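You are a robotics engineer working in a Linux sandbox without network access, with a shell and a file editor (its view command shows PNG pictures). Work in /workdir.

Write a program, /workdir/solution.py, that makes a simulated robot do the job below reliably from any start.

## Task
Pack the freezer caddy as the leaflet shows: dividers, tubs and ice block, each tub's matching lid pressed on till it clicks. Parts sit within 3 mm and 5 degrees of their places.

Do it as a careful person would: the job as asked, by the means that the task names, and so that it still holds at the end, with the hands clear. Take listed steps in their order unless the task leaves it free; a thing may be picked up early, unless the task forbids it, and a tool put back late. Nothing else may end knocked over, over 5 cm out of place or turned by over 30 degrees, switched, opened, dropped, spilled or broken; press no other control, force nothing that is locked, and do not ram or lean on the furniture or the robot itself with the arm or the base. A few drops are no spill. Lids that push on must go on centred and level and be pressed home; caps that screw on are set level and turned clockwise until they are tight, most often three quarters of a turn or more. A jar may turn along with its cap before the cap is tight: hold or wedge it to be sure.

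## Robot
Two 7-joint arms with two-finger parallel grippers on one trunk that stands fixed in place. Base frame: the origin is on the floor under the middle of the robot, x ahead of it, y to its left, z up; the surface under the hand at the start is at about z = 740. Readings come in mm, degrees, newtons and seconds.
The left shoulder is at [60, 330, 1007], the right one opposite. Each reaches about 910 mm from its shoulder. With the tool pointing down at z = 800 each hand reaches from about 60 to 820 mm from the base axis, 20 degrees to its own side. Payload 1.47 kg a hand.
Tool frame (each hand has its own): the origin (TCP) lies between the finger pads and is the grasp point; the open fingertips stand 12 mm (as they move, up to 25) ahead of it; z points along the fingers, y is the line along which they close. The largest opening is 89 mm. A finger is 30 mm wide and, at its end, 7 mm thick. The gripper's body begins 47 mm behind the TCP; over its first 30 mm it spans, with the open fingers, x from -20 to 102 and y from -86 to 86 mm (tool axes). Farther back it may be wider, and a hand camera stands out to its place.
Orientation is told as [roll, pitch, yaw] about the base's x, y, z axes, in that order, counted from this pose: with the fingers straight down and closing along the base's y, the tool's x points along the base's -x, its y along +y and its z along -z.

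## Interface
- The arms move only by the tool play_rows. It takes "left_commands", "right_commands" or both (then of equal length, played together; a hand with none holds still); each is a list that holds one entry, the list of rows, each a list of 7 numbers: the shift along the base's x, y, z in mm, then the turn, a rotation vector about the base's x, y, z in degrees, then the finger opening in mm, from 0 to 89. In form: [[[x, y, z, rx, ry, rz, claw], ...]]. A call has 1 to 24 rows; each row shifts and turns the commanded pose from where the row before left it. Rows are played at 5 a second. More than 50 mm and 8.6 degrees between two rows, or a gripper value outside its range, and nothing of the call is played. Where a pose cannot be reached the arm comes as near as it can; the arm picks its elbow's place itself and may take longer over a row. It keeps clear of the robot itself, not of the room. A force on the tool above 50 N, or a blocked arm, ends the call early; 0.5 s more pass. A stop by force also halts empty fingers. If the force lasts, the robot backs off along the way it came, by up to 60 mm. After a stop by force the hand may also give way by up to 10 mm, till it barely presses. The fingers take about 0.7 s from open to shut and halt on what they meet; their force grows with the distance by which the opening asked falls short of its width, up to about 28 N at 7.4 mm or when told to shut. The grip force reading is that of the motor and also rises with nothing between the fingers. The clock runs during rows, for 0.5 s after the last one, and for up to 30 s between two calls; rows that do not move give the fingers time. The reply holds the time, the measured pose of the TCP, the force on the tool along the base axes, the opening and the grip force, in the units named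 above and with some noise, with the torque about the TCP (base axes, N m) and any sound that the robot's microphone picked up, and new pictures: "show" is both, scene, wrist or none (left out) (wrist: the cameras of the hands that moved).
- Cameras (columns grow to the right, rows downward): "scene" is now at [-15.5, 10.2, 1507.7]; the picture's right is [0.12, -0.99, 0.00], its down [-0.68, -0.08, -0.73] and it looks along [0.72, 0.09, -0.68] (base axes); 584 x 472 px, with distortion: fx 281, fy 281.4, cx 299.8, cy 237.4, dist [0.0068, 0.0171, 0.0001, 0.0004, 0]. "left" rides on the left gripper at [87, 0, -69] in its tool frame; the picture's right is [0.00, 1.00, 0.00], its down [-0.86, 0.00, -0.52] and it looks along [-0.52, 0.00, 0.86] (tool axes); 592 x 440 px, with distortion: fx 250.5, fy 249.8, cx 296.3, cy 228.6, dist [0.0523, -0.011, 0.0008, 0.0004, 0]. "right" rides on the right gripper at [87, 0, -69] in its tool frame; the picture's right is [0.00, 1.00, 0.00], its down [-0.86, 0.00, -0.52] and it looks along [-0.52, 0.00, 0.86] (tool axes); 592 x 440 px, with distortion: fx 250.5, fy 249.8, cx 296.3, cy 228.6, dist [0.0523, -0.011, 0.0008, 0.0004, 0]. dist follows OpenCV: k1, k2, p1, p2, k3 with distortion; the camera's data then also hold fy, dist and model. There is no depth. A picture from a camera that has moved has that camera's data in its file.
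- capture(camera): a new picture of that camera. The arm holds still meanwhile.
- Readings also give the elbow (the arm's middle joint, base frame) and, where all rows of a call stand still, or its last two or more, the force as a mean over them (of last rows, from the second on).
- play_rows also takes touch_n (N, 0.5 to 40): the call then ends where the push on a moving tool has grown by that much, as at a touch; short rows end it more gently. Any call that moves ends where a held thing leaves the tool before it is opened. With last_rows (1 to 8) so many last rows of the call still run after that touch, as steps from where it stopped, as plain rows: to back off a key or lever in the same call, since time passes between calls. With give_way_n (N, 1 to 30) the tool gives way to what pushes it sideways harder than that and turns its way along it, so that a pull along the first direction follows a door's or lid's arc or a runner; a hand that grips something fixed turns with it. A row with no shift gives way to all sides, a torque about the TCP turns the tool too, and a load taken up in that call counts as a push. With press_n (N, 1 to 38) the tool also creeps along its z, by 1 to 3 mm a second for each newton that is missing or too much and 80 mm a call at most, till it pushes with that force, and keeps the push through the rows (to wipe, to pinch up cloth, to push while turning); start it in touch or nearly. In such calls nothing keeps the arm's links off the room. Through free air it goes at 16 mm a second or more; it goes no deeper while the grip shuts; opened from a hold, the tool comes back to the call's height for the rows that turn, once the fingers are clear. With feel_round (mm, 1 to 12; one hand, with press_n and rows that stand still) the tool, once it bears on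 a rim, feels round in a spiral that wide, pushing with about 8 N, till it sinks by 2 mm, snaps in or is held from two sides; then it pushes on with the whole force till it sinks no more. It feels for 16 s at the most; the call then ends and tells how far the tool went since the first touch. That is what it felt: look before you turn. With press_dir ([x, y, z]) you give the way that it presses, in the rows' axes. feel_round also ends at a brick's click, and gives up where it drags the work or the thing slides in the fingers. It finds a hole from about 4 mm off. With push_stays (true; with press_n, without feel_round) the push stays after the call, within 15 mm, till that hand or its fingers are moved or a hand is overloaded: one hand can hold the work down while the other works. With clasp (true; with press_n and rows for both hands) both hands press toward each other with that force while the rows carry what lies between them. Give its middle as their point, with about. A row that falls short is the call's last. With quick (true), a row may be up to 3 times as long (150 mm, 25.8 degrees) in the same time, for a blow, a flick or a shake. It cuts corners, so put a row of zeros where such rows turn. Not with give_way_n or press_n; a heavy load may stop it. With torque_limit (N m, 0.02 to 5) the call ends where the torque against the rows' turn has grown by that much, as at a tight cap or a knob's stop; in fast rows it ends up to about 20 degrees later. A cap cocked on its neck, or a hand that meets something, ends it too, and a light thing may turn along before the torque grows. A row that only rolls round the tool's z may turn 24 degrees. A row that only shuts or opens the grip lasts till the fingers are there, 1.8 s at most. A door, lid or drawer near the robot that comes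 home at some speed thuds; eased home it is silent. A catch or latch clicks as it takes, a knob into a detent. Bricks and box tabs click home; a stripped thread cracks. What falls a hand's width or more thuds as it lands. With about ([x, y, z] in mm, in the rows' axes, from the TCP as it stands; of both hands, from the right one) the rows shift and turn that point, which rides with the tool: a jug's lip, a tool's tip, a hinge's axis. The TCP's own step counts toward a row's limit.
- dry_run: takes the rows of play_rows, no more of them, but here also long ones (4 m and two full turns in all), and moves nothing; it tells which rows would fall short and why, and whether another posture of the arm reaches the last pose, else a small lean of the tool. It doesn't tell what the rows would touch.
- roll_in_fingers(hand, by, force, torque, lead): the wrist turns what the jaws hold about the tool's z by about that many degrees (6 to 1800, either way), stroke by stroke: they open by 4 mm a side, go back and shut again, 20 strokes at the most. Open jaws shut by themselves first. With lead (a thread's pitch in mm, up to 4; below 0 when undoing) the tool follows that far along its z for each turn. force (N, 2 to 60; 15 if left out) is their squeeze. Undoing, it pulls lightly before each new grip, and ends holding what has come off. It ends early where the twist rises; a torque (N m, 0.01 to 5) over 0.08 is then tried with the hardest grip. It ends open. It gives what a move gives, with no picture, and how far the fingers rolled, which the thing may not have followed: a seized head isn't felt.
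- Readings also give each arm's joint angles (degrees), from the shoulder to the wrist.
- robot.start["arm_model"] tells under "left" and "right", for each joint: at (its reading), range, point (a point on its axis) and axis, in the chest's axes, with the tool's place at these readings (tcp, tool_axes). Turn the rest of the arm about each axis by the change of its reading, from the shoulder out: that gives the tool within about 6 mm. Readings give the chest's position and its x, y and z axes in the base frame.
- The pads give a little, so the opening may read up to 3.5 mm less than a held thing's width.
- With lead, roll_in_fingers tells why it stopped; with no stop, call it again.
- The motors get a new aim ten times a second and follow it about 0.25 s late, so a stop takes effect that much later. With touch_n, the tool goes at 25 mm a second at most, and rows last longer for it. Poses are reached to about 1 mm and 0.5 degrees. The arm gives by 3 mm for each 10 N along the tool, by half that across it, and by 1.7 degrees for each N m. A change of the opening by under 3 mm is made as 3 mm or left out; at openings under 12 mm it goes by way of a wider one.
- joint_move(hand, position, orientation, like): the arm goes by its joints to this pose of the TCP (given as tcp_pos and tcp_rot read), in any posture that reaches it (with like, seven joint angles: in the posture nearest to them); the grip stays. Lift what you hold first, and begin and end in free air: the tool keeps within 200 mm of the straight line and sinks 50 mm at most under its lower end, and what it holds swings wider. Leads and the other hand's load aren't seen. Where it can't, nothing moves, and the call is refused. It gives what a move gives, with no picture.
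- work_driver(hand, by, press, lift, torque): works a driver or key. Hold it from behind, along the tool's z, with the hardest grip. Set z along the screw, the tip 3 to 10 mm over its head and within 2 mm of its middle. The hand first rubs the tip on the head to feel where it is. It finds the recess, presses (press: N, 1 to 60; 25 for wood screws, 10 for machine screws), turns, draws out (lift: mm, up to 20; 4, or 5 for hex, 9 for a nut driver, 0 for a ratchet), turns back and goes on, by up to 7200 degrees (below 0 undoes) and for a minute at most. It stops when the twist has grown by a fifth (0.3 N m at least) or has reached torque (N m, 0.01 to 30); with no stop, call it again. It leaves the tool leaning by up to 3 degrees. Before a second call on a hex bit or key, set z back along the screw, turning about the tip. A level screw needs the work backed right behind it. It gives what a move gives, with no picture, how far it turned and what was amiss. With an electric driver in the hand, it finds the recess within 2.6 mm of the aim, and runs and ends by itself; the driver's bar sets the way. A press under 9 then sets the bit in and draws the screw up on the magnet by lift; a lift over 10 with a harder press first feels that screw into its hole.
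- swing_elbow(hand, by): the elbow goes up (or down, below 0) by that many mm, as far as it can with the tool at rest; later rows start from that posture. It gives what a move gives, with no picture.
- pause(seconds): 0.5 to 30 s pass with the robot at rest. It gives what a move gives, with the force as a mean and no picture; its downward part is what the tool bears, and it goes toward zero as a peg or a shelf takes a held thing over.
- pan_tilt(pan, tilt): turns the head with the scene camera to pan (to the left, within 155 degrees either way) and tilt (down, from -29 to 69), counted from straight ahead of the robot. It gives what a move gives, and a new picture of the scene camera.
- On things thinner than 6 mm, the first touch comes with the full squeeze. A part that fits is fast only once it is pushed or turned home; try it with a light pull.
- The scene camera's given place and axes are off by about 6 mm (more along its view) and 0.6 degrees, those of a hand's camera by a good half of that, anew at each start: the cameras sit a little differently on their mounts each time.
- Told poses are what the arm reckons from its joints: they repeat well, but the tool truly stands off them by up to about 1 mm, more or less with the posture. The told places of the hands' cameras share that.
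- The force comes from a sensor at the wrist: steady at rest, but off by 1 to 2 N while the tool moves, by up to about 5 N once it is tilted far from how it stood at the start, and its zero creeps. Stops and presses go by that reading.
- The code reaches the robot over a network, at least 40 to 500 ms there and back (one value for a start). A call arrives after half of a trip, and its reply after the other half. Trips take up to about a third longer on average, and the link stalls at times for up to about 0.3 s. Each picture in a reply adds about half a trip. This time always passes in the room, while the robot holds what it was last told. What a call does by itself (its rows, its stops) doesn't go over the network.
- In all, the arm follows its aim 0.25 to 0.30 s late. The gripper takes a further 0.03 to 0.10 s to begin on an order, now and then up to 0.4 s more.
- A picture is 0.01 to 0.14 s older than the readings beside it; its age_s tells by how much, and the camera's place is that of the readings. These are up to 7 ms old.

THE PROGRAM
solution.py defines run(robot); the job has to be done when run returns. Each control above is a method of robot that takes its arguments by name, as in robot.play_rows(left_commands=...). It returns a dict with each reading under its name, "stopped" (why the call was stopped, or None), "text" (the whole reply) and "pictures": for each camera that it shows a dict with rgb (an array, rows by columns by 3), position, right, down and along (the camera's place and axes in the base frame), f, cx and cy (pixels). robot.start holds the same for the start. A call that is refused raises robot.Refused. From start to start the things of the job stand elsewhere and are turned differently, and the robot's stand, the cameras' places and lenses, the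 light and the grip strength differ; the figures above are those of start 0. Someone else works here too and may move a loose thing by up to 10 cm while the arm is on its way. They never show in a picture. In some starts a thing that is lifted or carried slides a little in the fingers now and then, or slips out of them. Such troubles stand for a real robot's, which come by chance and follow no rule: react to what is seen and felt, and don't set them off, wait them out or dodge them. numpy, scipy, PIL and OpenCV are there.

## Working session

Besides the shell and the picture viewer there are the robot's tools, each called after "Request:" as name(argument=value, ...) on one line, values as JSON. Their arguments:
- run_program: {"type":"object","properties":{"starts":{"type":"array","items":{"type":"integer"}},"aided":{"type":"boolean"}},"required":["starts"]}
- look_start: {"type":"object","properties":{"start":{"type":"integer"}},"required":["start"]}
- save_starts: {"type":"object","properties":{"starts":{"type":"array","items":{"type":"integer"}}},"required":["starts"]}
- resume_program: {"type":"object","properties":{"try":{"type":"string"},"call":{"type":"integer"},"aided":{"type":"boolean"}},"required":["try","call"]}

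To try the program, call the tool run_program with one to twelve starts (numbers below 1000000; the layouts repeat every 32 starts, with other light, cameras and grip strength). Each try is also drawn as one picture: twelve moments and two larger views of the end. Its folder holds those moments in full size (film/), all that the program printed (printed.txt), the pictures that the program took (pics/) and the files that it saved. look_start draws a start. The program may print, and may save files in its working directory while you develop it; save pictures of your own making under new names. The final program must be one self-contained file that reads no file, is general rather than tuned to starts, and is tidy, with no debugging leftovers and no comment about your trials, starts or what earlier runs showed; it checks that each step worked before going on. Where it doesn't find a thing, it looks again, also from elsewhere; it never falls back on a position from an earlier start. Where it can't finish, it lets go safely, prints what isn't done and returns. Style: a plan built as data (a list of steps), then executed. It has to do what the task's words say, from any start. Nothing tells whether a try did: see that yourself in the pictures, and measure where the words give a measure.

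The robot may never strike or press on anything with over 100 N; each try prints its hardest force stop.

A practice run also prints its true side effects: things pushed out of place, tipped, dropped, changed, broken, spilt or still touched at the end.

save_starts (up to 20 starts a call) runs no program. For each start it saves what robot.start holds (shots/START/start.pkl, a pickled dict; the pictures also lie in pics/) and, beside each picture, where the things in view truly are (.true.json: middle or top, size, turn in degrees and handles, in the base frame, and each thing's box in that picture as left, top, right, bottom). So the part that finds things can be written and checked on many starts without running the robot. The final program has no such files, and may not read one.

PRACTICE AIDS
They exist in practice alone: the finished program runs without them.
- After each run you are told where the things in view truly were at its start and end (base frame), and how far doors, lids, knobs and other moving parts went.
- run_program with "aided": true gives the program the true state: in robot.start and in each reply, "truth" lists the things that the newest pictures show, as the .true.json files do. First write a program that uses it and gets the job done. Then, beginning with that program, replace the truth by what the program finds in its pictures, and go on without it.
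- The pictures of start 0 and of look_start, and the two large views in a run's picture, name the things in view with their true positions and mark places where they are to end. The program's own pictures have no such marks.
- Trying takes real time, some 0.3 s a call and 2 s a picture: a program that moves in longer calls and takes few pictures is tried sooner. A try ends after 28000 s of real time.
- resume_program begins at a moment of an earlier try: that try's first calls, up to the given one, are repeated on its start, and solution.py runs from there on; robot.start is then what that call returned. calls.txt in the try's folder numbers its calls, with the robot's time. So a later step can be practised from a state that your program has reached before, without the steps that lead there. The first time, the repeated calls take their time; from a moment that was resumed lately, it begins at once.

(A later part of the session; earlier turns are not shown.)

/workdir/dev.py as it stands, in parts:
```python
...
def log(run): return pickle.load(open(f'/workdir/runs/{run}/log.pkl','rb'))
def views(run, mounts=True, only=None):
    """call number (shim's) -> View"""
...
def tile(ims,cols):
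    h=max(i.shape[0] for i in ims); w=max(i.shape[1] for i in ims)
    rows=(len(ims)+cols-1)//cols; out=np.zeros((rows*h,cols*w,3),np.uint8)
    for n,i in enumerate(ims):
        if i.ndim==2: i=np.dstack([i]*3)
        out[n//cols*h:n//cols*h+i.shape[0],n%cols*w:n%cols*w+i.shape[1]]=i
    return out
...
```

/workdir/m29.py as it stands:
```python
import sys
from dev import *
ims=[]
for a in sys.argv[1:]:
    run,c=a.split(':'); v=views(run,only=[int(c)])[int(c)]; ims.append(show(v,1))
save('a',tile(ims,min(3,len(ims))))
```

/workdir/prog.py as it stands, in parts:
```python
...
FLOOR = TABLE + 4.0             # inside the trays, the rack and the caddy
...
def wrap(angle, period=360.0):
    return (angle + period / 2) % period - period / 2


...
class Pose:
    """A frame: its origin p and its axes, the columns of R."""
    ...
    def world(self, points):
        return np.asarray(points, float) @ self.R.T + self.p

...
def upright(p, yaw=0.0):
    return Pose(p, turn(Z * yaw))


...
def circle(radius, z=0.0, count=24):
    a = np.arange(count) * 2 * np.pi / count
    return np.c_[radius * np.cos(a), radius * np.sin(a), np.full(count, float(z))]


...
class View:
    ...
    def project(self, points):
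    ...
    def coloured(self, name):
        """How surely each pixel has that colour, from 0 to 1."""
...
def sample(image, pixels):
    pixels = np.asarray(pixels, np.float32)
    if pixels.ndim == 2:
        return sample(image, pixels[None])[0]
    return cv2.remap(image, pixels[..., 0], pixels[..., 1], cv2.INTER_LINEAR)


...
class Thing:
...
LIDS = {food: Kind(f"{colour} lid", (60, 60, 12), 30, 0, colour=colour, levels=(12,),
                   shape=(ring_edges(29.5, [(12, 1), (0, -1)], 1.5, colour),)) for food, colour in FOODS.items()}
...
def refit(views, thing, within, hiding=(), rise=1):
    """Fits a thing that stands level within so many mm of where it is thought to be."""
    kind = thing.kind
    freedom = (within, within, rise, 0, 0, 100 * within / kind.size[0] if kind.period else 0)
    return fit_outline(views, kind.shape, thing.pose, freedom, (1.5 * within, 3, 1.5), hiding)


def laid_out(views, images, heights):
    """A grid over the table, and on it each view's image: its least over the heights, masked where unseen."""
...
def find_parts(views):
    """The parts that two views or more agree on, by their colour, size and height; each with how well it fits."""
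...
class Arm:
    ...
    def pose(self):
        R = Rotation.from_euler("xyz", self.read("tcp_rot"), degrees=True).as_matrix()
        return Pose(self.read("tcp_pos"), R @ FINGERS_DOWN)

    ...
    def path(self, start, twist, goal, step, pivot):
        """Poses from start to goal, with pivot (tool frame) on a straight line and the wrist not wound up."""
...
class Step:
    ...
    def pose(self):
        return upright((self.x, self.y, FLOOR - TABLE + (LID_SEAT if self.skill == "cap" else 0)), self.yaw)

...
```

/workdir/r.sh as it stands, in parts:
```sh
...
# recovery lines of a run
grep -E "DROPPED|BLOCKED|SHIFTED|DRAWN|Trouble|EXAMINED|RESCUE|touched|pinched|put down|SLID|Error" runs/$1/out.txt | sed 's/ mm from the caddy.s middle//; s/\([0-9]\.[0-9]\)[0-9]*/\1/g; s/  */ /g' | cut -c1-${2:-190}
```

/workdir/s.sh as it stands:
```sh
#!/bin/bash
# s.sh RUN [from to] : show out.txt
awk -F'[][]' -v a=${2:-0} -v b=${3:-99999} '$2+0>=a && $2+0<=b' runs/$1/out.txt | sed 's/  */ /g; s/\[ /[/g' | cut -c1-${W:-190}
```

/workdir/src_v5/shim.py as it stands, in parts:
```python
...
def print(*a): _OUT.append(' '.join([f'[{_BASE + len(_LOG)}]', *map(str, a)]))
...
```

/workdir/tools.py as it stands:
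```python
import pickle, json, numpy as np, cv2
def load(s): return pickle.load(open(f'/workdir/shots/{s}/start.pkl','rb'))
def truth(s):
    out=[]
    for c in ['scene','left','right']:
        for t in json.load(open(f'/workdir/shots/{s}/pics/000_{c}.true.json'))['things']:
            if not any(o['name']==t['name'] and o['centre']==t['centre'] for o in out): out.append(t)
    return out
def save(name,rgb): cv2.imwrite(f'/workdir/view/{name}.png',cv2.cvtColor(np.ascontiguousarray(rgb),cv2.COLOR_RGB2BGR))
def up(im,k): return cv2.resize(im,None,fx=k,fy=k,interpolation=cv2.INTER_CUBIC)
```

Request:
run_program(starts=[56,57,58,59,60,61,62,63,64,65,66,67])

```text
start 56: the program ran to its end; ended at 1163 s after 588 calls; force stops 0; side effects: none; picture: runs/029_start56/film.png
truly, at the start (base frame, mm): freezer caddy middle [480.0, 39.0, 758.0], turned 0.0 degrees; long divider middle [730.0, 112.0, 762.0], turned -89.0 degrees; short divider middle [656.0, 188.0, 762.0], turned -89.0 degrees; short divider middle [660.0, 32.0, 762.0], turned -89.0 degrees; short divider middle [696.0, 33.0, 762.0], turned -89.0 degrees; frozen tomato tub middle [617.0, 364.0, 772.0], turned 81.0 degrees; frozen tomato tub middle [525.0, 502.0, 772.0], turned 129.0 degrees; frozen tomato tub middle [722.0, 330.0, 772.0], turned 115.0 degrees; frozen broth tub middle [528.0, 425.0, 772.0], turned -89.0 degrees; frozen spinach tub middle [701.0, 440.0, 772.0], turned -127.0 degrees; frozen broth tub middle [619.0, 518.0, 772.0], turned -89.0 degrees; ice block middle [530.0, 334.0, 776.0], turned -89.0 degrees; tub lid middle [599.0, -139.0, 750.0], turned -39.0 degrees; tub lid middle [709.0, -153.0, 750.0], turned -80.0 degrees; tub lid middle [693.0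, -275.0, 750.0], turned 85.0 degrees; tub lid middle [579.0, -334.0, 750.0], turned -82.0 degrees
truly, at the end (base frame, mm): freezer caddy middle [481.0, 34.0, 758.0], turned 0.0 degrees; long divider middle [481.0, 34.0, 762.0], turned 0.0 degrees; short divider middle [551.0, 34.0, 762.0], turned -90.0 degrees; short divider middle [411.0, 34.0, 762.0], turned -90.0 degrees; short divider middle [481.0, 34.0, 762.0], turned -90.0 degrees; frozen tomato tub middle [515.0, 69.0, 772.0], turned 10.0 degrees; frozen tomato tub middle [446.0, 69.0, 772.0], turned 73.0 degrees; frozen tomato tub middle [377.0, 69.0, 772.0], turned 76.0 degrees; frozen broth tub middle [515.0, -3.0, 772.0], turned -145.0 degrees; frozen spinach tub middle [377.0, -1.0, 772.0], turned 163.0 degrees; frozen spinach tub middle [445.0, -1.0, 772.0], turned -149.0 degrees; frozen broth tub middle [585.0, 68.0, 772.0], turned -144.0 degrees; ice block middle [586.0, -2.0, 776.0], turned -91.0 degrees; tub lid middle [446.0, 69.0, 798.0], turned -68.0 degrees; tub lid middle [515.0, 69.0, 798.0], turned -60.0 degrees; tub lid middle [377.0, 69.0, 798.0], turned 125.0 degrees
1 troubles; [588] The caddy is packed.

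start 57: the program ran to its end; ended at 607 s after 280 calls; force stops 0; side effects: none; picture: runs/029_start57/film.png
truly, at the start (base frame, mm): freezer caddy middle [541.0, -57.0, 758.0], turned -93.0 degrees; long divider middle [737.0, -55.0, 762.0], turned -91.0 degrees; short divider middle [667.0, 24.0, 762.0], turned -91.0 degrees; short divider middle [664.0, -131.0, 762.0], turned -91.0 degrees; short divider middle [700.0, -132.0, 762.0], turned -91.0 degrees; frozen tomato tub middle [607.0, 256.0, 772.0], turned -91.0 degrees; frozen tomato tub middle [515.0, 348.0, 772.0], turned -91.0 degrees; frozen tomato tub middle [691.0, 230.0, 772.0], turned 101.0 degrees; frozen broth tub middle [514.0, 257.0, 772.0], turned -91.0 degrees; frozen spinach tub middle [605.0, 165.0, 772.0], turned -91.0 degrees; frozen spinach tub middle [701.0, 345.0, 772.0], turned -91.0 degrees; frozen broth tub middle [602.0, 363.0, 772.0], turned 10.0 degrees; ice block middle [512.0, 166.0, 776.0], turned -91.0 degrees; tub lid middle [492.0, -488.0, 750.0], turned -3.0 degrees; tub lid middle [721.0, -302.0, 750.0], turned 154.0 degrees; tub lid middle [679.0, -447.0, 750.0], turned 168.0 degrees
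truly, at the end (base frame, mm): freezer caddy middle [541.0, -57.0, 758.0], turned -93.0 degrees; long divider middle [737.0, -55.0, 762.0], turned -91.0 degrees; short divider middle [667.0, 24.0, 762.0], turned -91.0 degrees; short divider middle [664.0, -131.0, 762.0], turned -91.0 degrees; short divider middle [700.0, -132.0, 762.0], turned -91.0 degrees; frozen tomato tub middle [607.0, 256.0, 772.0], turned -91.0 degrees; frozen tomato tub middle [515.0, 348.0, 772.0], turned -91.0 degrees; frozen tomato tub middle [691.0, 230.0, 772.0], turned 101.0 degrees; frozen broth tub middle [514.0, 257.0, 772.0], turned -91.0 degrees; frozen spinach tub middle [605.0, 165.0, 772.0], turned -91.0 degrees; frozen spinach tub middle [701.0, 345.0, 772.0], turned -91.0 degrees; frozen broth tub middle [602.0, 363.0, 772.0], turned 10.0 degrees; ice block middle [512.0, 166.0, 776.0], turned -91.0 degrees; tub lid middle [492.0, -488.0, 750.0], turned -3.0 degrees; tub lid middle [721.0, -302.0, 750.0], turned 154.0 degrees; tub lid middle [679.0, -447.0, 750.0], turned 168.0 degrees
8 troubles; [277] Stopped: the long divider at 0, 0 mm from the caddy's middle did not succeed

start 58: the program ran to its end; ended at 1035 s after 565 calls; force stops 0; side effects: none; picture: runs/029_start58/film.png
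truly, at the start (base frame, mm): freezer caddy middle [523.0, -4.0, 758.0], turned 93.0 degrees; long divider middle [787.0, 2.0, 762.0], turned -87.0 degrees; short divider middle [711.0, 76.0, 762.0], turned -87.0 degrees; short divider middle [719.0, -80.0, 762.0], turned -87.0 degrees; short divider middle [755.0, -78.0, 762.0], turned -87.0 degrees; frozen tomato tub middle [663.0, 331.0, 772.0], turned -93.0 degrees; frozen tomato tub middle [575.0, 426.0, 772.0], turned -93.0 degrees; frozen tomato tub middle [757.0, 261.0, 772.0], turned -38.0 degrees; frozen broth tub middle [570.0, 335.0, 772.0], turned -93.0 degrees; frozen spinach tub middle [670.0, 254.0, 772.0], turned -102.0 degrees; frozen spinach tub middle [780.0, 351.0, 772.0], turned -28.0 degrees; frozen broth tub middle [668.0, 422.0, 772.0], turned -93.0 degrees; ice block middle [564.0, 256.0, 776.0], turned -68.0 degrees; tub lid middle [567.0, -403.0, 750.0], turned -90.0 degrees; tub lid middle [660.0, -221.0, 750.0], turned -90.0 degrees; tub lid middle [755.0, -258.0, 750.0], turned 53.0 degrees
truly, at the end (base frame, mm): freezer caddy middle [528.0, -5.0, 758.0], turned 93.0 degrees; long divider middle [528.0, -5.0, 762.0], turned -88.0 degrees; short divider middle [529.0, -5.0, 762.0], turned 3.0 degrees; short divider middle [525.0, 65.0, 762.0], turned -177.0 degrees; short divider middle [532.0, -75.0, 762.0], turned -178.0 degrees; frozen tomato tub middle [566.0, -38.0, 772.0], turned -177.0 degrees; frozen tomato tub middle [562.0, 31.0, 772.0], turned 146.0 degrees; frozen tomato tub middle [559.0, 101.0, 772.0], turned -67.0 degrees; frozen broth tub middle [494.0, -42.0, 772.0], turned -100.0 degrees; frozen spinach tub middle [490.0, 99.0, 772.0], turned -135.0 degrees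; frozen spinach tub middle [493.0, 28.0, 772.0], turned -69.0 degrees; frozen broth tub middle [568.0, -109.0, 772.0], turned 135.0 degrees; ice block middle [500.0, -110.0, 776.0], turned -87.0 degrees; tub lid middle [566.0, -38.0, 798.0], turned -77.0 degrees; tub lid middle [559.0, 101.0, 798.0], turned -108.0 degrees; tub lid middle [562.0, 31.0, 798.0], turned 96.0 degrees
0 troubles; [565] The caddy is packed.

start 59: the program ran to its end; ended at 1162 s after 692 calls; force stops 0; side effects: none; picture: runs/029_start59/film.png
truly, at the start (base frame, mm): freezer caddy middle [482.0, 4.0, 758.0], turned 14.0 degrees; long divider middle [746.0, 0.0, 762.0], turned -90.0 degrees; short divider middle [674.0, 78.0, 762.0], turned -90.0 degrees; short divider middle [674.0, -78.0, 762.0], turned -90.0 degrees; short divider middle [710.0, -78.0, 762.0], turned -90.0 degrees; frozen tomato tub middle [601.0, 334.0, 772.0], turned -95.0 degrees; frozen tomato tub middle [516.0, 432.0, 772.0], turned -95.0 degrees; frozen tomato tub middle [713.0, 285.0, 772.0], turned -102.0 degrees; frozen broth tub middle [508.0, 341.0, 772.0], turned -95.0 degrees; frozen spinach tub middle [640.0, 262.0, 772.0], turned 175.0 degrees; frozen spinach tub middle [719.0, 384.0, 772.0], turned 64.0 degrees; frozen broth tub middle [608.0, 424.0, 772.0], turned -95.0 degrees; ice block middle [501.0, 250.0, 776.0], turned -95.0 degrees; tub lid middle [524.0, -396.0, 750.0], turned -89.0 degrees; tub lid middle [679.0, -210.0, 750.0], turned 73.0 degrees; tub lid middle [709.0, -303.0, 750.0], turned -89.0 degrees
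truly, at the end (base frame, mm): freezer caddy middle [485.0, 2.0, 758.0], turned 14.0 degrees; long divider middle [485.0, 2.0, 762.0], turned 14.0 degrees; short divider middle [553.0, 18.0, 762.0], turned -76.0 degrees; short divider middle [417.0, -15.0, 762.0], turned -76.0 degrees; short divider middle [485.0, 1.0, 762.0], turned -76.0 degrees; frozen tomato tub middle [527.0, -25.0, 772.0], turned -59.0 degrees; frozen tomato tub middle [460.0, -41.0, 772.0], turned -62.0 degrees; frozen tomato tub middle [595.0, -8.0, 772.0], turned 151.0 degrees; frozen broth tub middle [443.0, 26.0, 772.0], turned -141.0 degrees; frozen spinach tub middle [511.0, 43.0, 772.0], turned 150.0 degrees; frozen spinach tub middle [578.0, 60.0, 772.0], turned -58.0 degrees; frozen broth tub middle [392.0, -57.0, 772.0], turned -51.0 degrees; ice block middle [375.0, 12.0, 776.0], turned -166.0 degrees; tub lid middle [460.0, -41.0, 798.0], turned -163.0 degrees; tub lid middle [595.0, -8.0, 798.0], turned 57.0 degrees; tub lid middle [527.0, -25.0, 798.0], turned -12.0 degrees
3 troubles; [692] The caddy is packed.

start 60: the program ran to its end; ended at 1149 s after 565 calls; force stops 0; side effects: none; picture: runs/029_start60/film.png
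truly, at the start (base frame, mm): freezer caddy middle [546.0, -61.0, 758.0], turned -86.0 degrees; long divider middle [791.0, -36.0, 762.0], turned -92.0 degrees; short divider middle [721.0, 45.0, 762.0], turned -92.0 degrees; short divider middle [716.0, -111.0, 762.0], turned -92.0 degrees; short divider middle [752.0, -112.0, 762.0], turned -92.0 degrees; frozen tomato tub middle [707.0, 269.0, 772.0], turned 5.0 degrees; frozen tomato tub middle [581.0, 365.0, 772.0], turned 14.0 degrees; frozen tomato tub middle [745.0, 187.0, 772.0], turned -94.0 degrees; frozen broth tub middle [565.0, 290.0, 772.0], turned -94.0 degrees; frozen spinach tub middle [658.0, 176.0, 772.0], turned -148.0 degrees; frozen spinach tub middle [757.0, 369.0, 772.0], turned -94.0 degrees; frozen broth tub middle [664.0, 375.0, 772.0], turned -94.0 degrees; ice block middle [559.0, 199.0, 776.0], turned -94.0 degrees; tub lid middle [536.0, -455.0, 750.0], turned -90.0 degrees; tub lid middle [629.0, -274.0, 750.0], turned -90.0 degrees; tub lid middle [740.0, -289.0, 750.0], turned -88.0 degrees
truly, at the end (base frame, mm): freezer caddy middle [548.0, -60.0, 758.0], turned -86.0 degrees; long divider middle [548.0, -60.0, 762.0], turned -86.0 degrees; short divider middle [548.0, -60.0, 762.0], turned 5.0 degrees; short divider middle [542.0, 10.0, 762.0], turned -175.0 degrees; short divider middle [554.0, -129.0, 762.0], turned -176.0 degrees; frozen tomato tub middle [575.0, 48.0, 772.0], turned -21.0 degrees; frozen tomato tub middle [586.0, -93.0, 772.0], turned -117.0 degrees; frozen tomato tub middle [580.0, -23.0, 772.0], turned 155.0 degrees; frozen broth tub middle [517.0, -98.0, 772.0], turned -129.0 degrees; frozen spinach tub middle [506.0, 41.0, 772.0], turned -169.0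 degrees; frozen spinach tub middle [511.0, -27.0, 772.0], turned -139.0 degrees; frozen broth tub middle [591.0, -161.0, 772.0], turned -174.0 degrees; ice block middle [522.0, -168.0, 776.0], turned -85.0 degrees; tub lid middle [586.0, -93.0, 799.0], turned -82.0 degrees; tub lid middle [580.0, -23.0, 798.0], turned -94.0 degrees; tub lid middle [575.0, 48.0, 798.0], turned -44.0 degrees
0 troubles; [565] The caddy is packed.

start 61: the program ran to its end; ended at 931 s after 576 calls; force stops 0; side effects: none; picture: runs/029_start61/film.png
truly, at the start (base frame, mm): freezer caddy middle [582.0, 28.0, 758.0], turned -93.0 degrees; long divider middle [779.0, 38.0, 762.0], turned -91.0 degrees; short divider middle [708.0, 118.0, 762.0], turned -91.0 degrees; short divider middle [705.0, -38.0, 762.0], turned -91.0 degrees; short divider middle [741.0, -39.0, 762.0], turned -91.0 degrees; frozen tomato tub middle [685.0, 363.0, 772.0], turned 76.0 degrees; frozen tomato tub middle [588.0, 432.0, 772.0], turned 89.0 degrees; frozen tomato tub middle [778.0, 294.0, 772.0], turned -83.0 degrees; frozen broth tub middle [567.0, 362.0, 772.0], turned -90.0 degrees; frozen spinach tub middle [660.0, 271.0, 772.0], turned -90.0 degrees; frozen spinach tub middle [771.0, 386.0, 772.0], turned 172.0 degrees; frozen broth tub middle [660.0, 453.0, 772.0], turned -90.0 degrees; ice block middle [567.0, 271.0, 776.0], turned -90.0 degrees; tub lid middle [770.0, -179.0, 750.0], turned -170.0 degrees; tub lid middle [660.0, -185.0, 750.0], turned -91.0 degrees; tub lid middle [757.0, -265.0, 750.0], turned -81.0 degrees
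truly, at the end (base frame, mm): freezer caddy middle [584.0, 27.0, 758.0], turned -93.0 degrees; long divider middle [584.0, 27.0, 762.0], turned -93.0 degrees; short divider middle [587.0, 97.0, 762.0], turned -3.0 degrees; short divider middle [584.0, 28.0, 762.0], turned 177.0 degrees; short divider middle [580.0, -42.0, 762.0], turned 177.0 degrees; frozen tomato tub middle [624.0, 130.0, 772.0], turned 33.0 degrees; frozen tomato tub middle [620.0, 60.0, 772.0], turned -48.0 degrees; frozen broth tub middle [614.0, -78.0, 772.0], turned 147.0 degrees; frozen spinach tub middle [553.0, 134.0, 772.0], turned -127.0 degrees; frozen spinach tub middle [549.0, 62.0, 772.0], turned 131.0 degrees; frozen broth tub middle [548.0, -5.0, 772.0], turned -138.0 degrees; ice block middle [544.0, -75.0, 776.0], turned -93.0 degrees; tub lid middle [616.0, -7.0, 798.0], turned -144.0 degrees; tub lid middle [620.0, 60.0, 798.0], turned -102.0 degrees; tub lid middle [624.0, 130.0, 799.0], turned -48.0 degrees; tub lid middle [614.0, -78.0, 798.0], turned 50.0 degrees
1 troubles; [576] The caddy is packed.

start 62: the program ran to its end; ended at 1024 s after 596 calls; force stops 0; side effects: none; picture: runs/029_start62/film.png
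truly, at the start (base frame, mm): freezer caddy middle [518.0, 155.0, 758.0], turned -101.0 degrees; long divider middle [731.0, 145.0, 762.0], turned -88.0 degrees; short divider middle [655.0, 220.0, 762.0], turned -88.0 degrees; short divider middle [662.0, 64.0, 762.0], turned -88.0 degrees; short divider middle [698.0, 66.0, 762.0], turned -88.0 degrees; frozen tomato tub middle [610.0, 462.0, 772.0], turned -90.0 degrees; frozen tomato tub middle [517.0, 553.0, 772.0], turned -90.0 degrees; frozen tomato tub middle [604.0, 378.0, 772.0], turned 112.0 degrees; frozen broth tub middle [517.0, 462.0, 772.0], turned -90.0 degrees; frozen spinach tub middle [716.0, 456.0, 772.0], turned 46.0 degrees; frozen spinach tub middle [703.0, 553.0, 772.0], turned -90.0 degrees; frozen broth tub middle [610.0, 553.0, 772.0], turned -90.0 degrees; ice block middle [517.0, 371.0, 776.0], turned -90.0 degrees; tub lid middle [491.0, -267.0, 750.0], turned -100.0 degrees; tub lid middle [684.0, -266.0, 750.0], turned 23.0 degrees; tub lid middle [702.0, -136.0, 750.0], turned -8.0 degrees
truly, at the end (base frame, mm): freezer caddy middle [521.0, 153.0, 758.0], turned -101.0 degrees; long divider middle [521.0, 152.0, 762.0], turned -101.0 degrees; short divider middle [507.0, 84.0, 762.0], turned -11.0 degrees; short divider middle [535.0, 221.0, 762.0], turned -12.0 degrees; short divider middle [521.0, 152.0, 762.0], turned -12.0 degrees; frozen tomato tub middle [548.0, 112.0, 772.0], turned 138.0 degrees; frozen tomato tub middle [562.0, 180.0, 772.0], turned -162.0 degrees; frozen tomato tub middle [577.0, 248.0, 772.0], turned 60.0 degrees; frozen broth tub middle [534.0, 43.0, 772.0], turned 129.0 degrees; frozen spinach tub middle [506.0, 263.0, 772.0], turned -16.0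 degrees; frozen spinach tub middle [495.0, 194.0, 772.0], turned -152.0 degrees; frozen broth tub middle [479.0, 125.0, 772.0], turned -164.0 degrees; ice block middle [467.0, 57.0, 776.0], turned -102.0 degrees; tub lid middle [548.0, 112.0, 798.0], turned 27.0 degrees; tub lid middle [562.0, 180.0, 798.0], turned 61.0 degrees; tub lid middle [577.0, 248.0, 798.0], turned 65.0 degrees
2 troubles; [596] The caddy is packed.

start 63: the program ran to its end; ended at 1158 s after 596 calls; force stops 0; side effects: none; picture: runs/029_start63/film.png
truly, at the start (base frame, mm): freezer caddy middle [517.0, -81.0, 758.0], turned -89.0 degrees; long divider middle [745.0, -40.0, 762.0], turned -87.0 degrees; short divider middle [669.0, 34.0, 762.0], turned -87.0 degrees; short divider middle [677.0, -121.0, 762.0], turned -87.0 degrees; short divider middle [713.0, -120.0, 762.0], turned -87.0 degrees; frozen tomato tub middle [606.0, 278.0, 772.0], turned -84.0 degrees; frozen tomato tub middle [534.0, 357.0, 772.0], turned 28.0 degrees; frozen tomato tub middle [703.0, 394.0, 772.0], turned 15.0 degrees; frozen broth tub middle [505.0, 272.0, 772.0], turned -169.0 degrees; frozen spinach tub middle [615.0, 188.0, 772.0], turned -84.0 degrees; frozen spinach tub middle [682.0, 309.0, 772.0], turned 49.0 degrees; frozen broth tub middle [706.0, 208.0, 772.0], turned -95.0 degrees; ice block middle [522.0, 179.0, 776.0], turned -84.0 degrees; tub lid middle [532.0, -504.0, 750.0], turned 55.0 degrees; tub lid middle [581.0, -308.0, 750.0], turned -85.0 degrees; tub lid middle [702.0, -447.0, 750.0], turned -173.0 degrees
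truly, at the end (base frame, mm): freezer caddy middle [519.0, -81.0, 758.0], turned -89.0 degrees; long divider middle [519.0, -81.0, 762.0], turned -89.0 degrees; short divider middle [518.0, -11.0, 762.0], turned -179.0 degrees; short divider middle [519.0, -81.0, 762.0], turned -179.0 degrees; short divider middle [520.0, -151.0, 762.0], turned -179.0 degrees; frozen tomato tub middle [554.0, -46.0, 772.0], turned 159.0 degrees; frozen tomato tub middle [556.0, -114.0, 772.0], turned -87.0 degrees; frozen tomato tub middle [552.0, 23.0, 772.0], turned -24.0 degrees; frozen broth tub middle [483.0, -117.0, 772.0], turned 157.0 degrees; frozen spinach tub middle [481.0, 22.0, 772.0], turned -109.0 degrees; frozen spinach tub middle [483.0, -46.0, 772.0], turned 5.0 degrees; frozen broth tub middle [555.0, -184.0, 772.0], turned 160.0 degrees; ice block middle [484.0, -185.0, 776.0], turned -179.0 degrees; tub lid middle [554.0, -46.0, 798.0], turned -174.0 degrees; tub lid middle [556.0, -114.0, 798.0], turned 32.0 degrees; tub lid middle [552.0, 23.0, 799.0], turned -122.0 degrees
1 troubles; [596] The caddy is packed.

start 64: the program ran to its end; ended at 1396 s after 651 calls; force stops 0; side effects: none; picture: runs/029_start64/film.png
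truly, at the start (base frame, mm): freezer caddy middle [584.0, 62.0, 758.0], turned -89.0 degrees; long divider middle [785.0, 57.0, 762.0], turned -84.0 degrees; short divider middle [706.0, 127.0, 762.0], turned -84.0 degrees; short divider middle [721.0, -28.0, 762.0], turned -84.0 degrees; short divider middle [757.0, -25.0, 762.0], turned -84.0 degrees; frozen tomato tub middle [672.0, 365.0, 772.0], turned -90.0 degrees; frozen tomato tub middle [589.0, 456.0, 772.0], turned 0.0 degrees; frozen tomato tub middle [781.0, 257.0, 772.0], turned 4.0 degrees; frozen broth tub middle [579.0, 366.0, 772.0], turned -90.0 degrees; frozen spinach tub middle [671.0, 274.0, 772.0], turned -90.0 degrees; frozen spinach tub middle [768.0, 374.0, 772.0], turned 65.0 degrees; frozen broth tub middle [702.0, 469.0, 772.0], turned -119.0 degrees; ice block middle [566.0, 277.0, 776.0], turned -16.0 degrees; tub lid middle [741.0, -348.0, 750.0], turned -60.0 degrees; tub lid middle [734.0, -178.0, 750.0], turned 27.0 degrees; tub lid middle [745.0, -261.0, 750.0], turned -91.0 degrees
truly, at the end (base frame, mm): freezer caddy middle [585.0, 62.0, 758.0], turned -89.0 degrees; long divider middle [585.0, 61.0, 762.0], turned -89.0 degrees; short divider middle [583.0, 131.0, 762.0], turned 1.0 degrees; short divider middle [585.0, 62.0, 762.0], turned -179.0 degrees; short divider middle [586.0, -9.0, 762.0], turned 1.0 degrees; frozen tomato tub middle [622.0, 27.0, 772.0], turned -129.0 degrees; frozen tomato tub middle [618.0, 166.0, 772.0], turned -23.0 degrees; frozen broth tub middle [552.0, 27.0, 772.0], turned -129.0 degrees; frozen spinach tub middle [549.0, 165.0, 772.0], turned -119.0 degrees; frozen spinach tub middle [550.0, 94.0, 772.0], turned 18.0 degrees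; frozen broth tub middle [621.0, -44.0, 772.0], turned 104.0 degrees; ice block middle [553.0, -43.0, 776.0], turned -89.0 degrees; tub lid middle [622.0, 27.0, 798.0], turned -40.0 degrees; tub lid middle [620.0, 96.0, 799.0], turned 13.0 degrees; tub lid middle [618.0, 166.0, 798.0], turned -40.0 degrees; tub lid middle [552.0, 27.0, 798.0], turned 25.0 degrees
3 troubles; [651] The caddy is packed.

start 65: the program ran to its end; ended at 1002 s after 578 calls; force stops 0; side effects: none; picture: runs/029_start65/film.png
truly, at the start (base frame, mm): freezer caddy middle [567.0, -40.0, 758.0], turned -83.0 degrees; long divider middle [791.0, -43.0, 762.0], turned -91.0 degrees; short divider middle [719.0, 35.0, 762.0], turned -91.0 degrees; short divider middle [718.0, -121.0, 762.0], turned -91.0 degrees; short divider middle [754.0, -121.0, 762.0], turned -91.0 degrees; frozen tomato tub middle [685.0, 267.0, 772.0], turned -92.0 degrees; frozen tomato tub middle [574.0, 364.0, 772.0], turned -90.0 degrees; frozen tomato tub middle [760.0, 181.0, 772.0], turned -90.0 degrees; frozen broth tub middle [574.0, 273.0, 772.0], turned -90.0 degrees; frozen spinach tub middle [667.0, 182.0, 772.0], turned -90.0 degrees; frozen spinach tub middle [664.0, 371.0, 772.0], turned 104.0 degrees; frozen broth tub middle [777.0, 281.0, 772.0], turned 59.0 degrees; ice block middle [574.0, 182.0, 776.0], turned -90.0 degrees; tub lid middle [534.0, -488.0, 750.0], turned -91.0 degrees; tub lid middle [713.0, -336.0, 750.0], turned -173.0 degrees; tub lid middle [627.0, -490.0, 750.0], turned -91.0 degrees
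truly, at the end (base frame, mm): freezer caddy middle [570.0, -39.0, 758.0], turned -83.0 degrees; long divider middle [570.0, -39.0, 762.0], turned -83.0 degrees; short divider middle [570.0, -39.0, 762.0], turned 7.0 degrees; short divider middle [563.0, 30.0, 762.0], turned -173.0 degrees; short divider middle [578.0, -108.0, 762.0], turned -173.0 degrees; frozen tomato tub middle [609.0, -69.0, 772.0], turned 156.0 degrees; frozen tomato tub middle [601.0, -1.0, 772.0], turned 161.0 degrees; frozen broth tub middle [540.0, -79.0, 772.0], turned -123.0 degrees; frozen spinach tub middle [531.0, -9.0, 772.0], turned -127.0 degrees; frozen spinach tub middle [523.0, 61.0, 772.0], turned 66.0 degrees; frozen broth tub middle [618.0, -140.0, 772.0], turned 26.0 degrees; ice block middle [548.0, -148.0, 776.0], turned -83.0 degrees; tub lid middle [609.0, -69.0, 798.0], turned -76.0 degrees; tub lid middle [593.0, 68.0, 798.0], turned -117.0 degrees; tub lid middle [601.0, -1.0, 798.0], turned -156.0 degrees; tub lid middle [540.0, -79.0, 798.0], turned 36.0 degrees
1 troubles; [578] The caddy is packed.

start 66: the program ran to its end; ended at 859 s after 545 calls; force stops 0; side effects: none; picture: runs/029_start66/film.png
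truly, at the start (base frame, mm): freezer caddy middle [527.0, 95.0, 758.0], turned 170.0 degrees; long divider middle [796.0, 100.0, 762.0], turned -90.0 degrees; short divider middle [724.0, 178.0, 762.0], turned -90.0 degrees; short divider middle [724.0, 22.0, 762.0], turned -90.0 degrees; short divider middle [760.0, 22.0, 762.0], turned -90.0 degrees; frozen tomato tub middle [660.0, 412.0, 772.0], turned -90.0 degrees; frozen tomato tub middle [567.0, 503.0, 772.0], turned -90.0 degrees; frozen tomato tub middle [756.0, 403.0, 772.0], turned 144.0 degrees; frozen broth tub middle [567.0, 412.0, 772.0], turned -90.0 degrees; frozen spinach tub middle [655.0, 311.0, 772.0], turned 90.0 degrees; frozen spinach tub middle [772.0, 493.0, 772.0], turned 171.0 degrees; frozen broth tub middle [660.0, 503.0, 772.0], turned -90.0 degrees; ice block middle [567.0, 321.0, 776.0], turned -90.0 degrees; tub lid middle [562.0, -308.0, 750.0], turned -87.0 degrees; tub lid middle [646.0, -122.0, 750.0], turned -87.0 degrees; tub lid middle [726.0, -179.0, 750.0], turned -79.0 degrees
truly, at the end (base frame, mm): freezer caddy middle [526.0, 93.0, 758.0], turned 170.0 degrees; long divider middle [526.0, 92.0, 762.0], turned -10.0 degrees; short divider middle [457.0, 104.0, 762.0], turned -100.0 degrees; short divider middle [526.0, 92.0, 762.0], turned -100.0 degrees; short divider middle [595.0, 81.0, 762.0], turned -100.0 degrees; frozen tomato tub middle [567.0, 122.0, 772.0], turned -145.0 degrees; frozen tomato tub middle [496.0, 133.0, 772.0], turned -145.0 degrees; frozen tomato tub middle [428.0, 144.0, 772.0], turned 89.0 degrees; frozen broth tub middle [553.0, 51.0, 772.0], turned -155.0 degrees; frozen spinach tub middle [416.0, 75.0, 772.0], turned 130.0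 degrees; frozen spinach tub middle [486.0, 63.0, 772.0], turned 111.0 degrees; frozen broth tub middle [636.0, 110.0, 772.0], turned -153.0 degrees; ice block middle [626.0, 41.0, 776.0], turned -100.0 degrees; tub lid middle [568.0, 123.0, 799.0], turned -118.0 degrees; tub lid middle [428.0, 144.0, 798.0], turned -7.0 degrees; tub lid middle [496.0, 133.0, 798.0], turned -64.0 degrees
0 troubles; [545] The caddy is packed.

start 67: the program ran to its end; ended at 974 s after 556 calls; force stops 0; side effects: none; picture: runs/029_start67/film.png
truly, at the start (base frame, mm): freezer caddy middle [543.0, 56.0, 758.0], turned -82.0 degrees; long divider middle [781.0, 50.0, 762.0], turned -94.0 degrees; short divider middle [714.0, 133.0, 762.0], turned -94.0 degrees; short divider middle [704.0, -23.0, 762.0], turned -94.0 degrees; short divider middle [740.0, -26.0, 762.0], turned -94.0 degrees; frozen tomato tub middle [706.0, 349.0, 772.0], turned -139.0 degrees; frozen tomato tub middle [567.0, 453.0, 772.0], turned -90.0 degrees; frozen tomato tub middle [753.0, 271.0, 772.0], turned -90.0 degrees; frozen broth tub middle [611.0, 369.0, 772.0], turned -108.0 degrees; frozen spinach tub middle [660.0, 271.0, 772.0], turned -90.0 degrees; frozen spinach tub middle [753.0, 453.0, 772.0], turned -90.0 degrees; frozen broth tub middle [660.0, 453.0, 772.0], turned -90.0 degrees; ice block middle [567.0, 271.0, 776.0], turned -90.0 degrees; tub lid middle [552.0, -363.0, 750.0], turned -91.0 degrees; tub lid middle [564.0, -188.0, 750.0], turned 28.0 degrees; tub lid middle [748.0, -355.0, 750.0], turned -5.0 degrees
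truly, at the end (base frame, mm): freezer caddy middle [545.0, 57.0, 758.0], turned -82.0 degrees; long divider middle [545.0, 58.0, 762.0], turned -82.0 degrees; short divider middle [545.0, 57.0, 762.0], turned 8.0 degrees; short divider middle [536.0, 127.0, 762.0], turned -172.0 degrees; short divider middle [554.0, -12.0, 762.0], turned -172.0 degrees; frozen tomato tub middle [584.0, 27.0, 772.0], turned 114.0 degrees; frozen tomato tub middle [575.0, 96.0, 772.0], turned 148.0 degrees; frozen tomato tub middle [564.0, 166.0, 772.0], turned -112.0 degrees; frozen broth tub middle [593.0, -42.0, 772.0], turned 129.0 degrees; frozen spinach tub middle [505.0, 86.0, 772.0], turned -110.0 degrees; frozen spinach tub middle [497.0, 157.0, 772.0], turned -132.0 degrees; frozen broth tub middle [515.0, 18.0, 772.0], turned -132.0 degrees; ice block middle [526.0, -51.0, 776.0], turned -82.0 degrees; tub lid middle [584.0, 27.0, 798.0], turned -74.0 degrees; tub lid middle [564.0, 166.0, 798.0], turned 11.0 degrees; tub lid middle [575.0, 96.0, 798.0], turned 53.0 degrees
1 troubles; [556] The caddy is packed.
```

```bash
cd /workdir; W=170 ./s.sh 029_start57 | head -20; for r in runs/029_*; do [ $r = runs/029_start57 ] && continue; echo "== $r"; grep -E "Trouble|RESCUE" $r/out.txt | sed 's/ mm from the caddy.s middle//; s/was stopped in row . (.* hand)//; s/; the comm.*//' | cut -c1-130; done
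```

```text
[0] STEP 0 the long divider at 0, 0 mm from the caddy's middle
[2] elbow right [-57.1, -415.0, 1267.0] [-50.9, -312.9, 1283.0] [0.4 -0.1 -0.3] None
[66] sighting yellow lid [598. -480. 744.] 0.27
[66] sighting yellow lid [598. -404. 814.] 0.23
[75] sighting yellow lid [598. -488. 754.] 0.39
[75] sighting yellow lid [630. -556. 854.] 0.14
[75] sighting yellow lid [542. -536. 854.] 0.10
[75] silhouette 0.61 0.68 [597.29 -491.29 752.81] 60
[75] outline [0.79 -0.15 -3.53 21.6 1.87 0. ] 0.56 146 4
[75] marks [7.78 -0.27]
[75] EXAMINED yellow lid [598.47 -486.74 753. ] 38 False []
[75] survey [539.2 -57.28 740. ] -93.09071286212027 19 3 []
[75] Trouble with the long divider at 0, 0 mm from the caddy's middle: the yellow lid cannot be gripped as it lies
[94] sighting yellow lid [598. -480. 744.] 0.27
[94] sighting yellow lid [598. -404. 814.] 0.22
[103] sighting yellow lid [598. -488. 754.] 0.39
[103] sighting yellow lid [630. -556. 854.] 0.14
[103] sighting yellow lid [542. -536. 854.] 0.10
[103] silhouette 0.61 0.68 [597.35 -491.19 752.58] 59
[103] outline [-0.69 0.05 -4.08 -22.53 7.95 0. ] 0.59 153 4
== runs/029_start56
[199] Trouble with the tomato tub at -35, 35: the tomato tub is not where it was
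== runs/029_start58
== runs/029_start59
[208] Trouble with the tomato tub at 35, 35: the left arm : the held thing left the tool
[276] Trouble with the red lid at -105, 35: the fingers met something beside the red lid
[303]    RESCUE red lid right [ 0.    0.   22.58] 60 4.5 [-0. -0.  0.] 133.6188860484337
[551] Trouble with the yellow lid at 35, -35: the yellow lid is not where it was
== runs/029_start60
== runs/029_start61
[491] Trouble with the ice block at 105, -35: the ice block is not where it was
== runs/029_start62
[211] Trouble with the tomato tub at 35, 35: the left arm : the held thing left the tool
[423] Trouble with the broth tub at 35, -35: the broth tub is not where it was
== runs/029_start63
[206] Trouble with the tomato tub at 35, 35: the tomato tub is not where it was
== runs/029_start64
[370] Trouble with the spinach tub at -35, -35: the left arm : the held thing left the tool
[462] Trouble with the green lid at -35, -35: the right arm was stopped in row 12 (right hand): the held thing left the tool
[490]    RESCUE green lid right [-0.   -0.   22.58] 60 4.5 [ 0.43 -4.43  0.  ] 173.74450792545534
[534] Trouble with the yellow lid at 35, -35: the yellow lid is not where it was
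== runs/029_start65
[374] Trouble with the spinach tub at -35, -35: the left arm : the held thing left the tool
== runs/029_start66
== runs/029_start67
[491] Trouble with the ice block at 105, -35: the ice block is not where it was
```

```bash
cd /workdir && python3 - <<'EOF'
from dev import *
L=log('029_start57'); print([ (i+1,k['camera'][0]) for i,(n,k,e) in enumerate(L[:76]) if n=='capture'][22:])
EOF
python3 m29.py 029_start57:60 029_start57:62 029_start57:69 029_start57:71 029_start57:73 029_start57:75
```

```text
[(51, 'l'), (53, 'l'), (55, 'l'), (57, 'l'), (60, 'r'), (62, 'r'), (64, 'r'), (66, 'r'), (69, 'r'), (71, 'r'), (73, 'r'), (75, 'r')]
```

View /workdir/view/a.png

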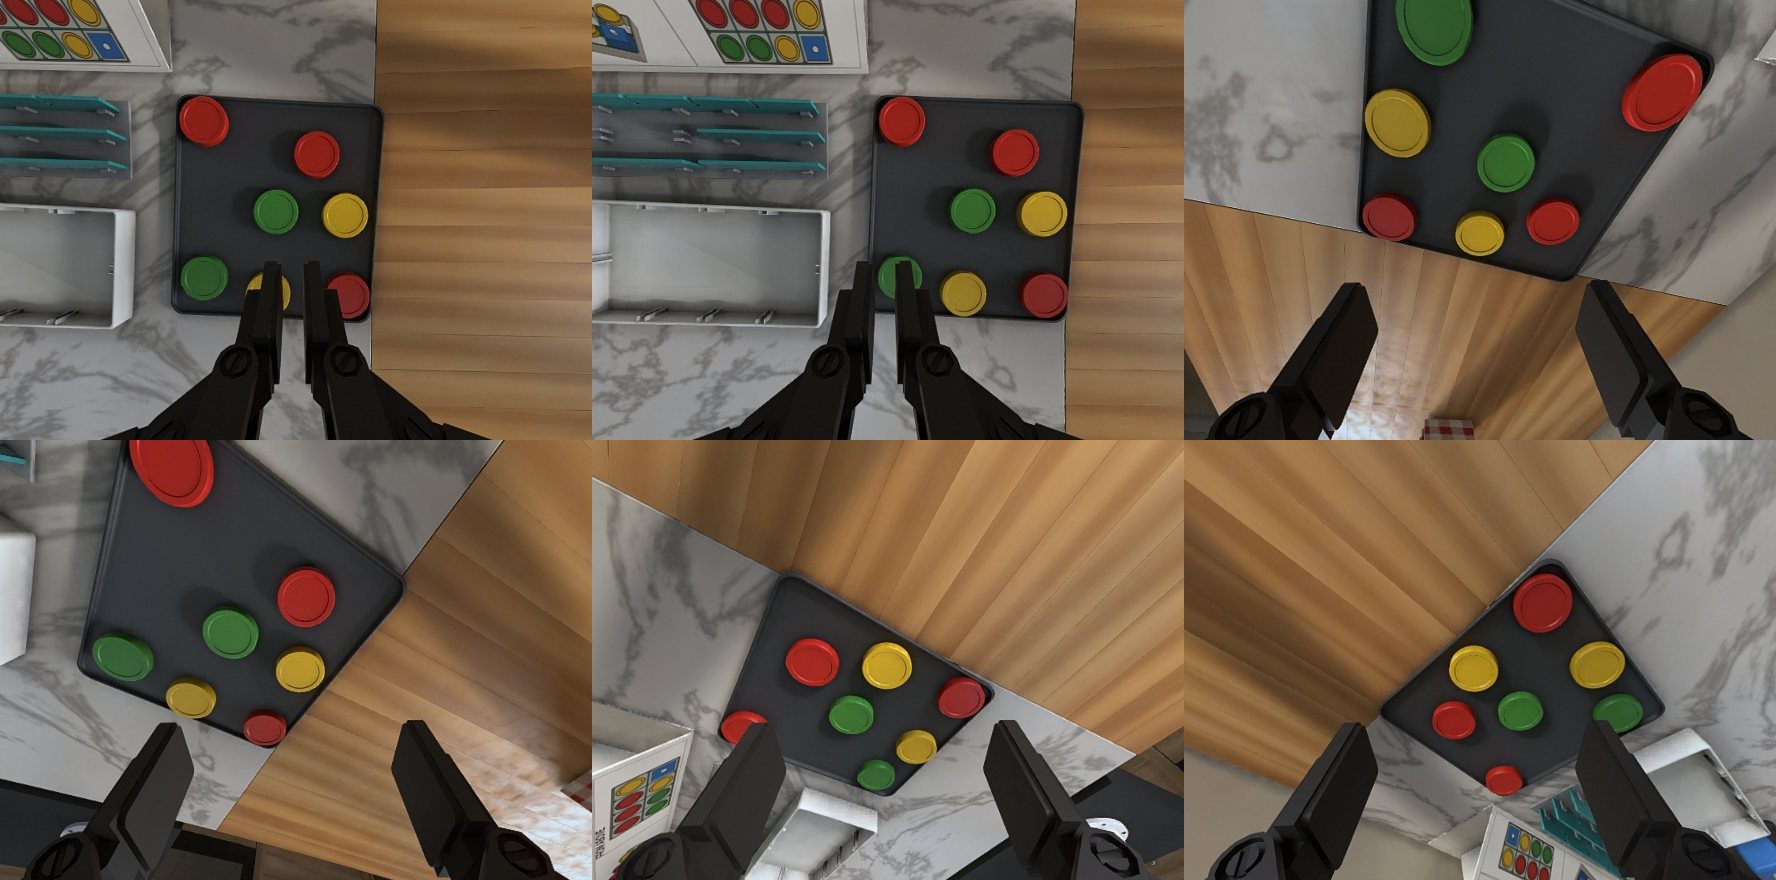

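```bash
cd /workdir && cat > m34.py <<'EOF'
from dev import *
V=views('029_start57',only=[60,62,64,66,69,71,73,75]); S=[V[n] for n in (60,62,64,66)]
kind=LIDS['broth']; t=Thing(kind,upright((598,-488,FLOOR)))
f=refit(S,t,4); print('all',f.pose.p,f.support,f.count,f.witnesses)
for n,v in V.items():
    g=refit([v],Thing(kind,f.pose),2); px=v.project(f.pose.world(circle(18,12)))
    v.coloured('yellow'); hsv=v.maps['hsv']
    w=v.wood>0
    print(n,round(g.support,2),g.count,'lid hsv',np.median([sample(hsv[...,k].copy(),px) for k in range(3)],1),'wood on lid',sample(v.wood,px).mean().round(2),'wood hue',np.percentile(hsv[...,0][w],[5,50,95,99]) if w.any() else None)
print([(round(s,2),t.kind.name,t.pose.p[:2]) for s,t in find_parts(S) if 'yellow' in t.kind.name])
filled=[cv2.morphologyEx(v.coloured('yellow'),cv2.MORPH_CLOSE,np.ones((5,5))) for v in S]
grid,layers=laid_out(S,filled,[FLOOR+12])
save('a',tile([np.uint8(255*l.filled(0.3))[:330] for l in (layers.min(0),*layers)],5))
EOF
python3 m34.py
```

```text
all [ 597.56 -485.65  741.44] 0.9707602339181286 166 3
60 1.0 70 lid hsv [ 45.85   0.82 159.92] wood on lid 1.0 wood hue [28.12 30.25 32.6  45.9 ]
62 0.94 60 lid hsv [ 45.57   0.77 168.54] wood on lid 1.0 wood hue [27.22 29.97 39.12 45.78]
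64 0.97 38 lid hsv [ 43.98   0.61 190.01] wood on lid 0.0 wood hue None
66 0.0 0 lid hsv [0. 0. 0.] wood on lid 0.0 wood hue None
69 0.94 61 lid hsv [ 45.71   0.8  166.76] wood on lid 1.0 wood hue [26.65 29.67 34.25 46.02]
71 0.97 63 lid hsv [ 44.94   0.74 178.26] wood on lid 1.0 wood hue [26.12 29.79 32.66 45.06]
73 1.0 66 lid hsv [ 45.69   0.79 190.1 ] wood on lid 0.0 wood hue [28.27 30.35 32.19 32.76]
75 1.0 64 lid hsv [ 46.13   0.83 172.2 ] wood on lid 0.0 wood hue [28.74 30.4  32.45 33.04]
[(0.96, 'yellow lid', array([ 491.55, -383.03]))]
```

View /workdir/view/a.png

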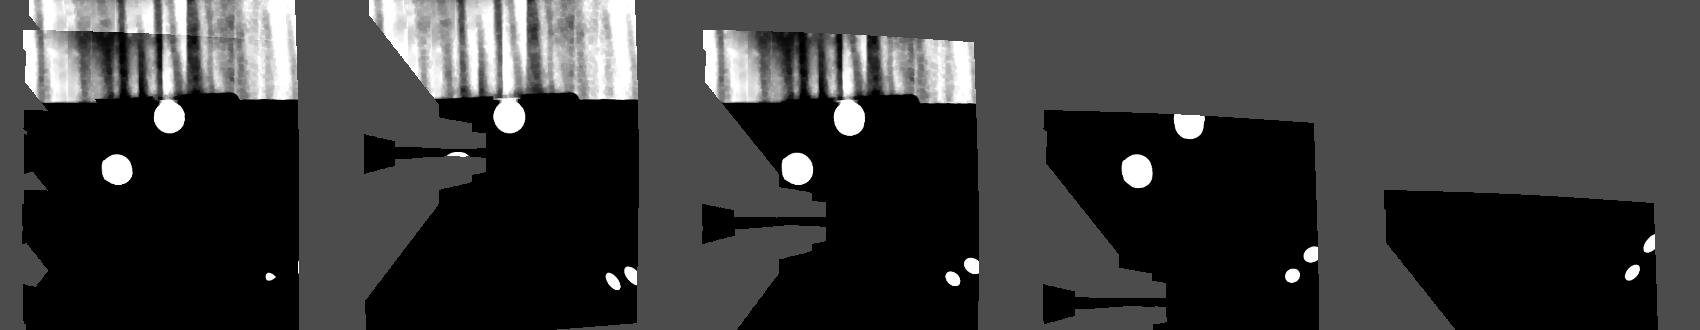

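```bash
cd /workdir && cat > m35.py <<'EOF'
from dev import *
import sys
rows=[]
for b in sys.argv[1:]:
  for r in sorted(glob.glob(f'runs/{b}_*')):
    run=os.path.basename(r); L=log(run); caps=[i+1 for i,(n,k,e) in enumerate(L[:90]) if n=='capture']
    S=pickle.load(open(r+'/states.pkl','rb')); k=min(k for k in S if k>0); nc=18 if b=='022' else 22
    V=views(run,only=caps[nc:nc+8]); H={'yellow lid':[],'broth tub':[],'wood':[],'red lid':[]}
    for v in V.values():
        v.coloured('yellow'); hue=v.maps['hsv'][...,0].copy(); sat=v.maps['hsv'][...,1]
        for t in S[k]['loose']:
            if t[0] in H:
                px=v.project(Pose(t[4],t[5]).world(np.r_[circle(16,12),circle(26,12)] if 'lid' in t[0] else circle(10,44.5)))
                if (sample(v.free,px)>0).all(): H[t[0]]+=list(wrap(sample(hue,px)))
        w=cv2.erode(v.wood,np.ones((13,13)))&(sat>0.3)
        H['wood']+=list(hue[w>0][::50])
    rows.append([np.percentile(H[n] or [np.nan],[3,50,97]) for n in H])
rows=np.array(rows)
for i,n in enumerate(H): print(n,'min',np.nanmin(rows[:,i],0),'med',np.nanmedian(rows[:,i],0),'max',np.nanmax(rows[:,i],0))
EOF
python3 m35.py 022 025 028 029
```

```text
yellow lid min [40.61 41.93 43.63] med [42.58 44.2  45.67] max [45.01 46.   47.61]
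broth tub min [29.81 34.98 35.86] med [35.22 36.51 37.69] max [36.42 38.23 40.19]
wood min [25.53 28.16 29.78] med [26.72 28.91 31.  ] max [28.13 30.12 33.19]
red lid min [-9.39  1.53  2.97] med [-0.86  3.2   4.8 ] max [ 3.2   4.6  23.29]
```

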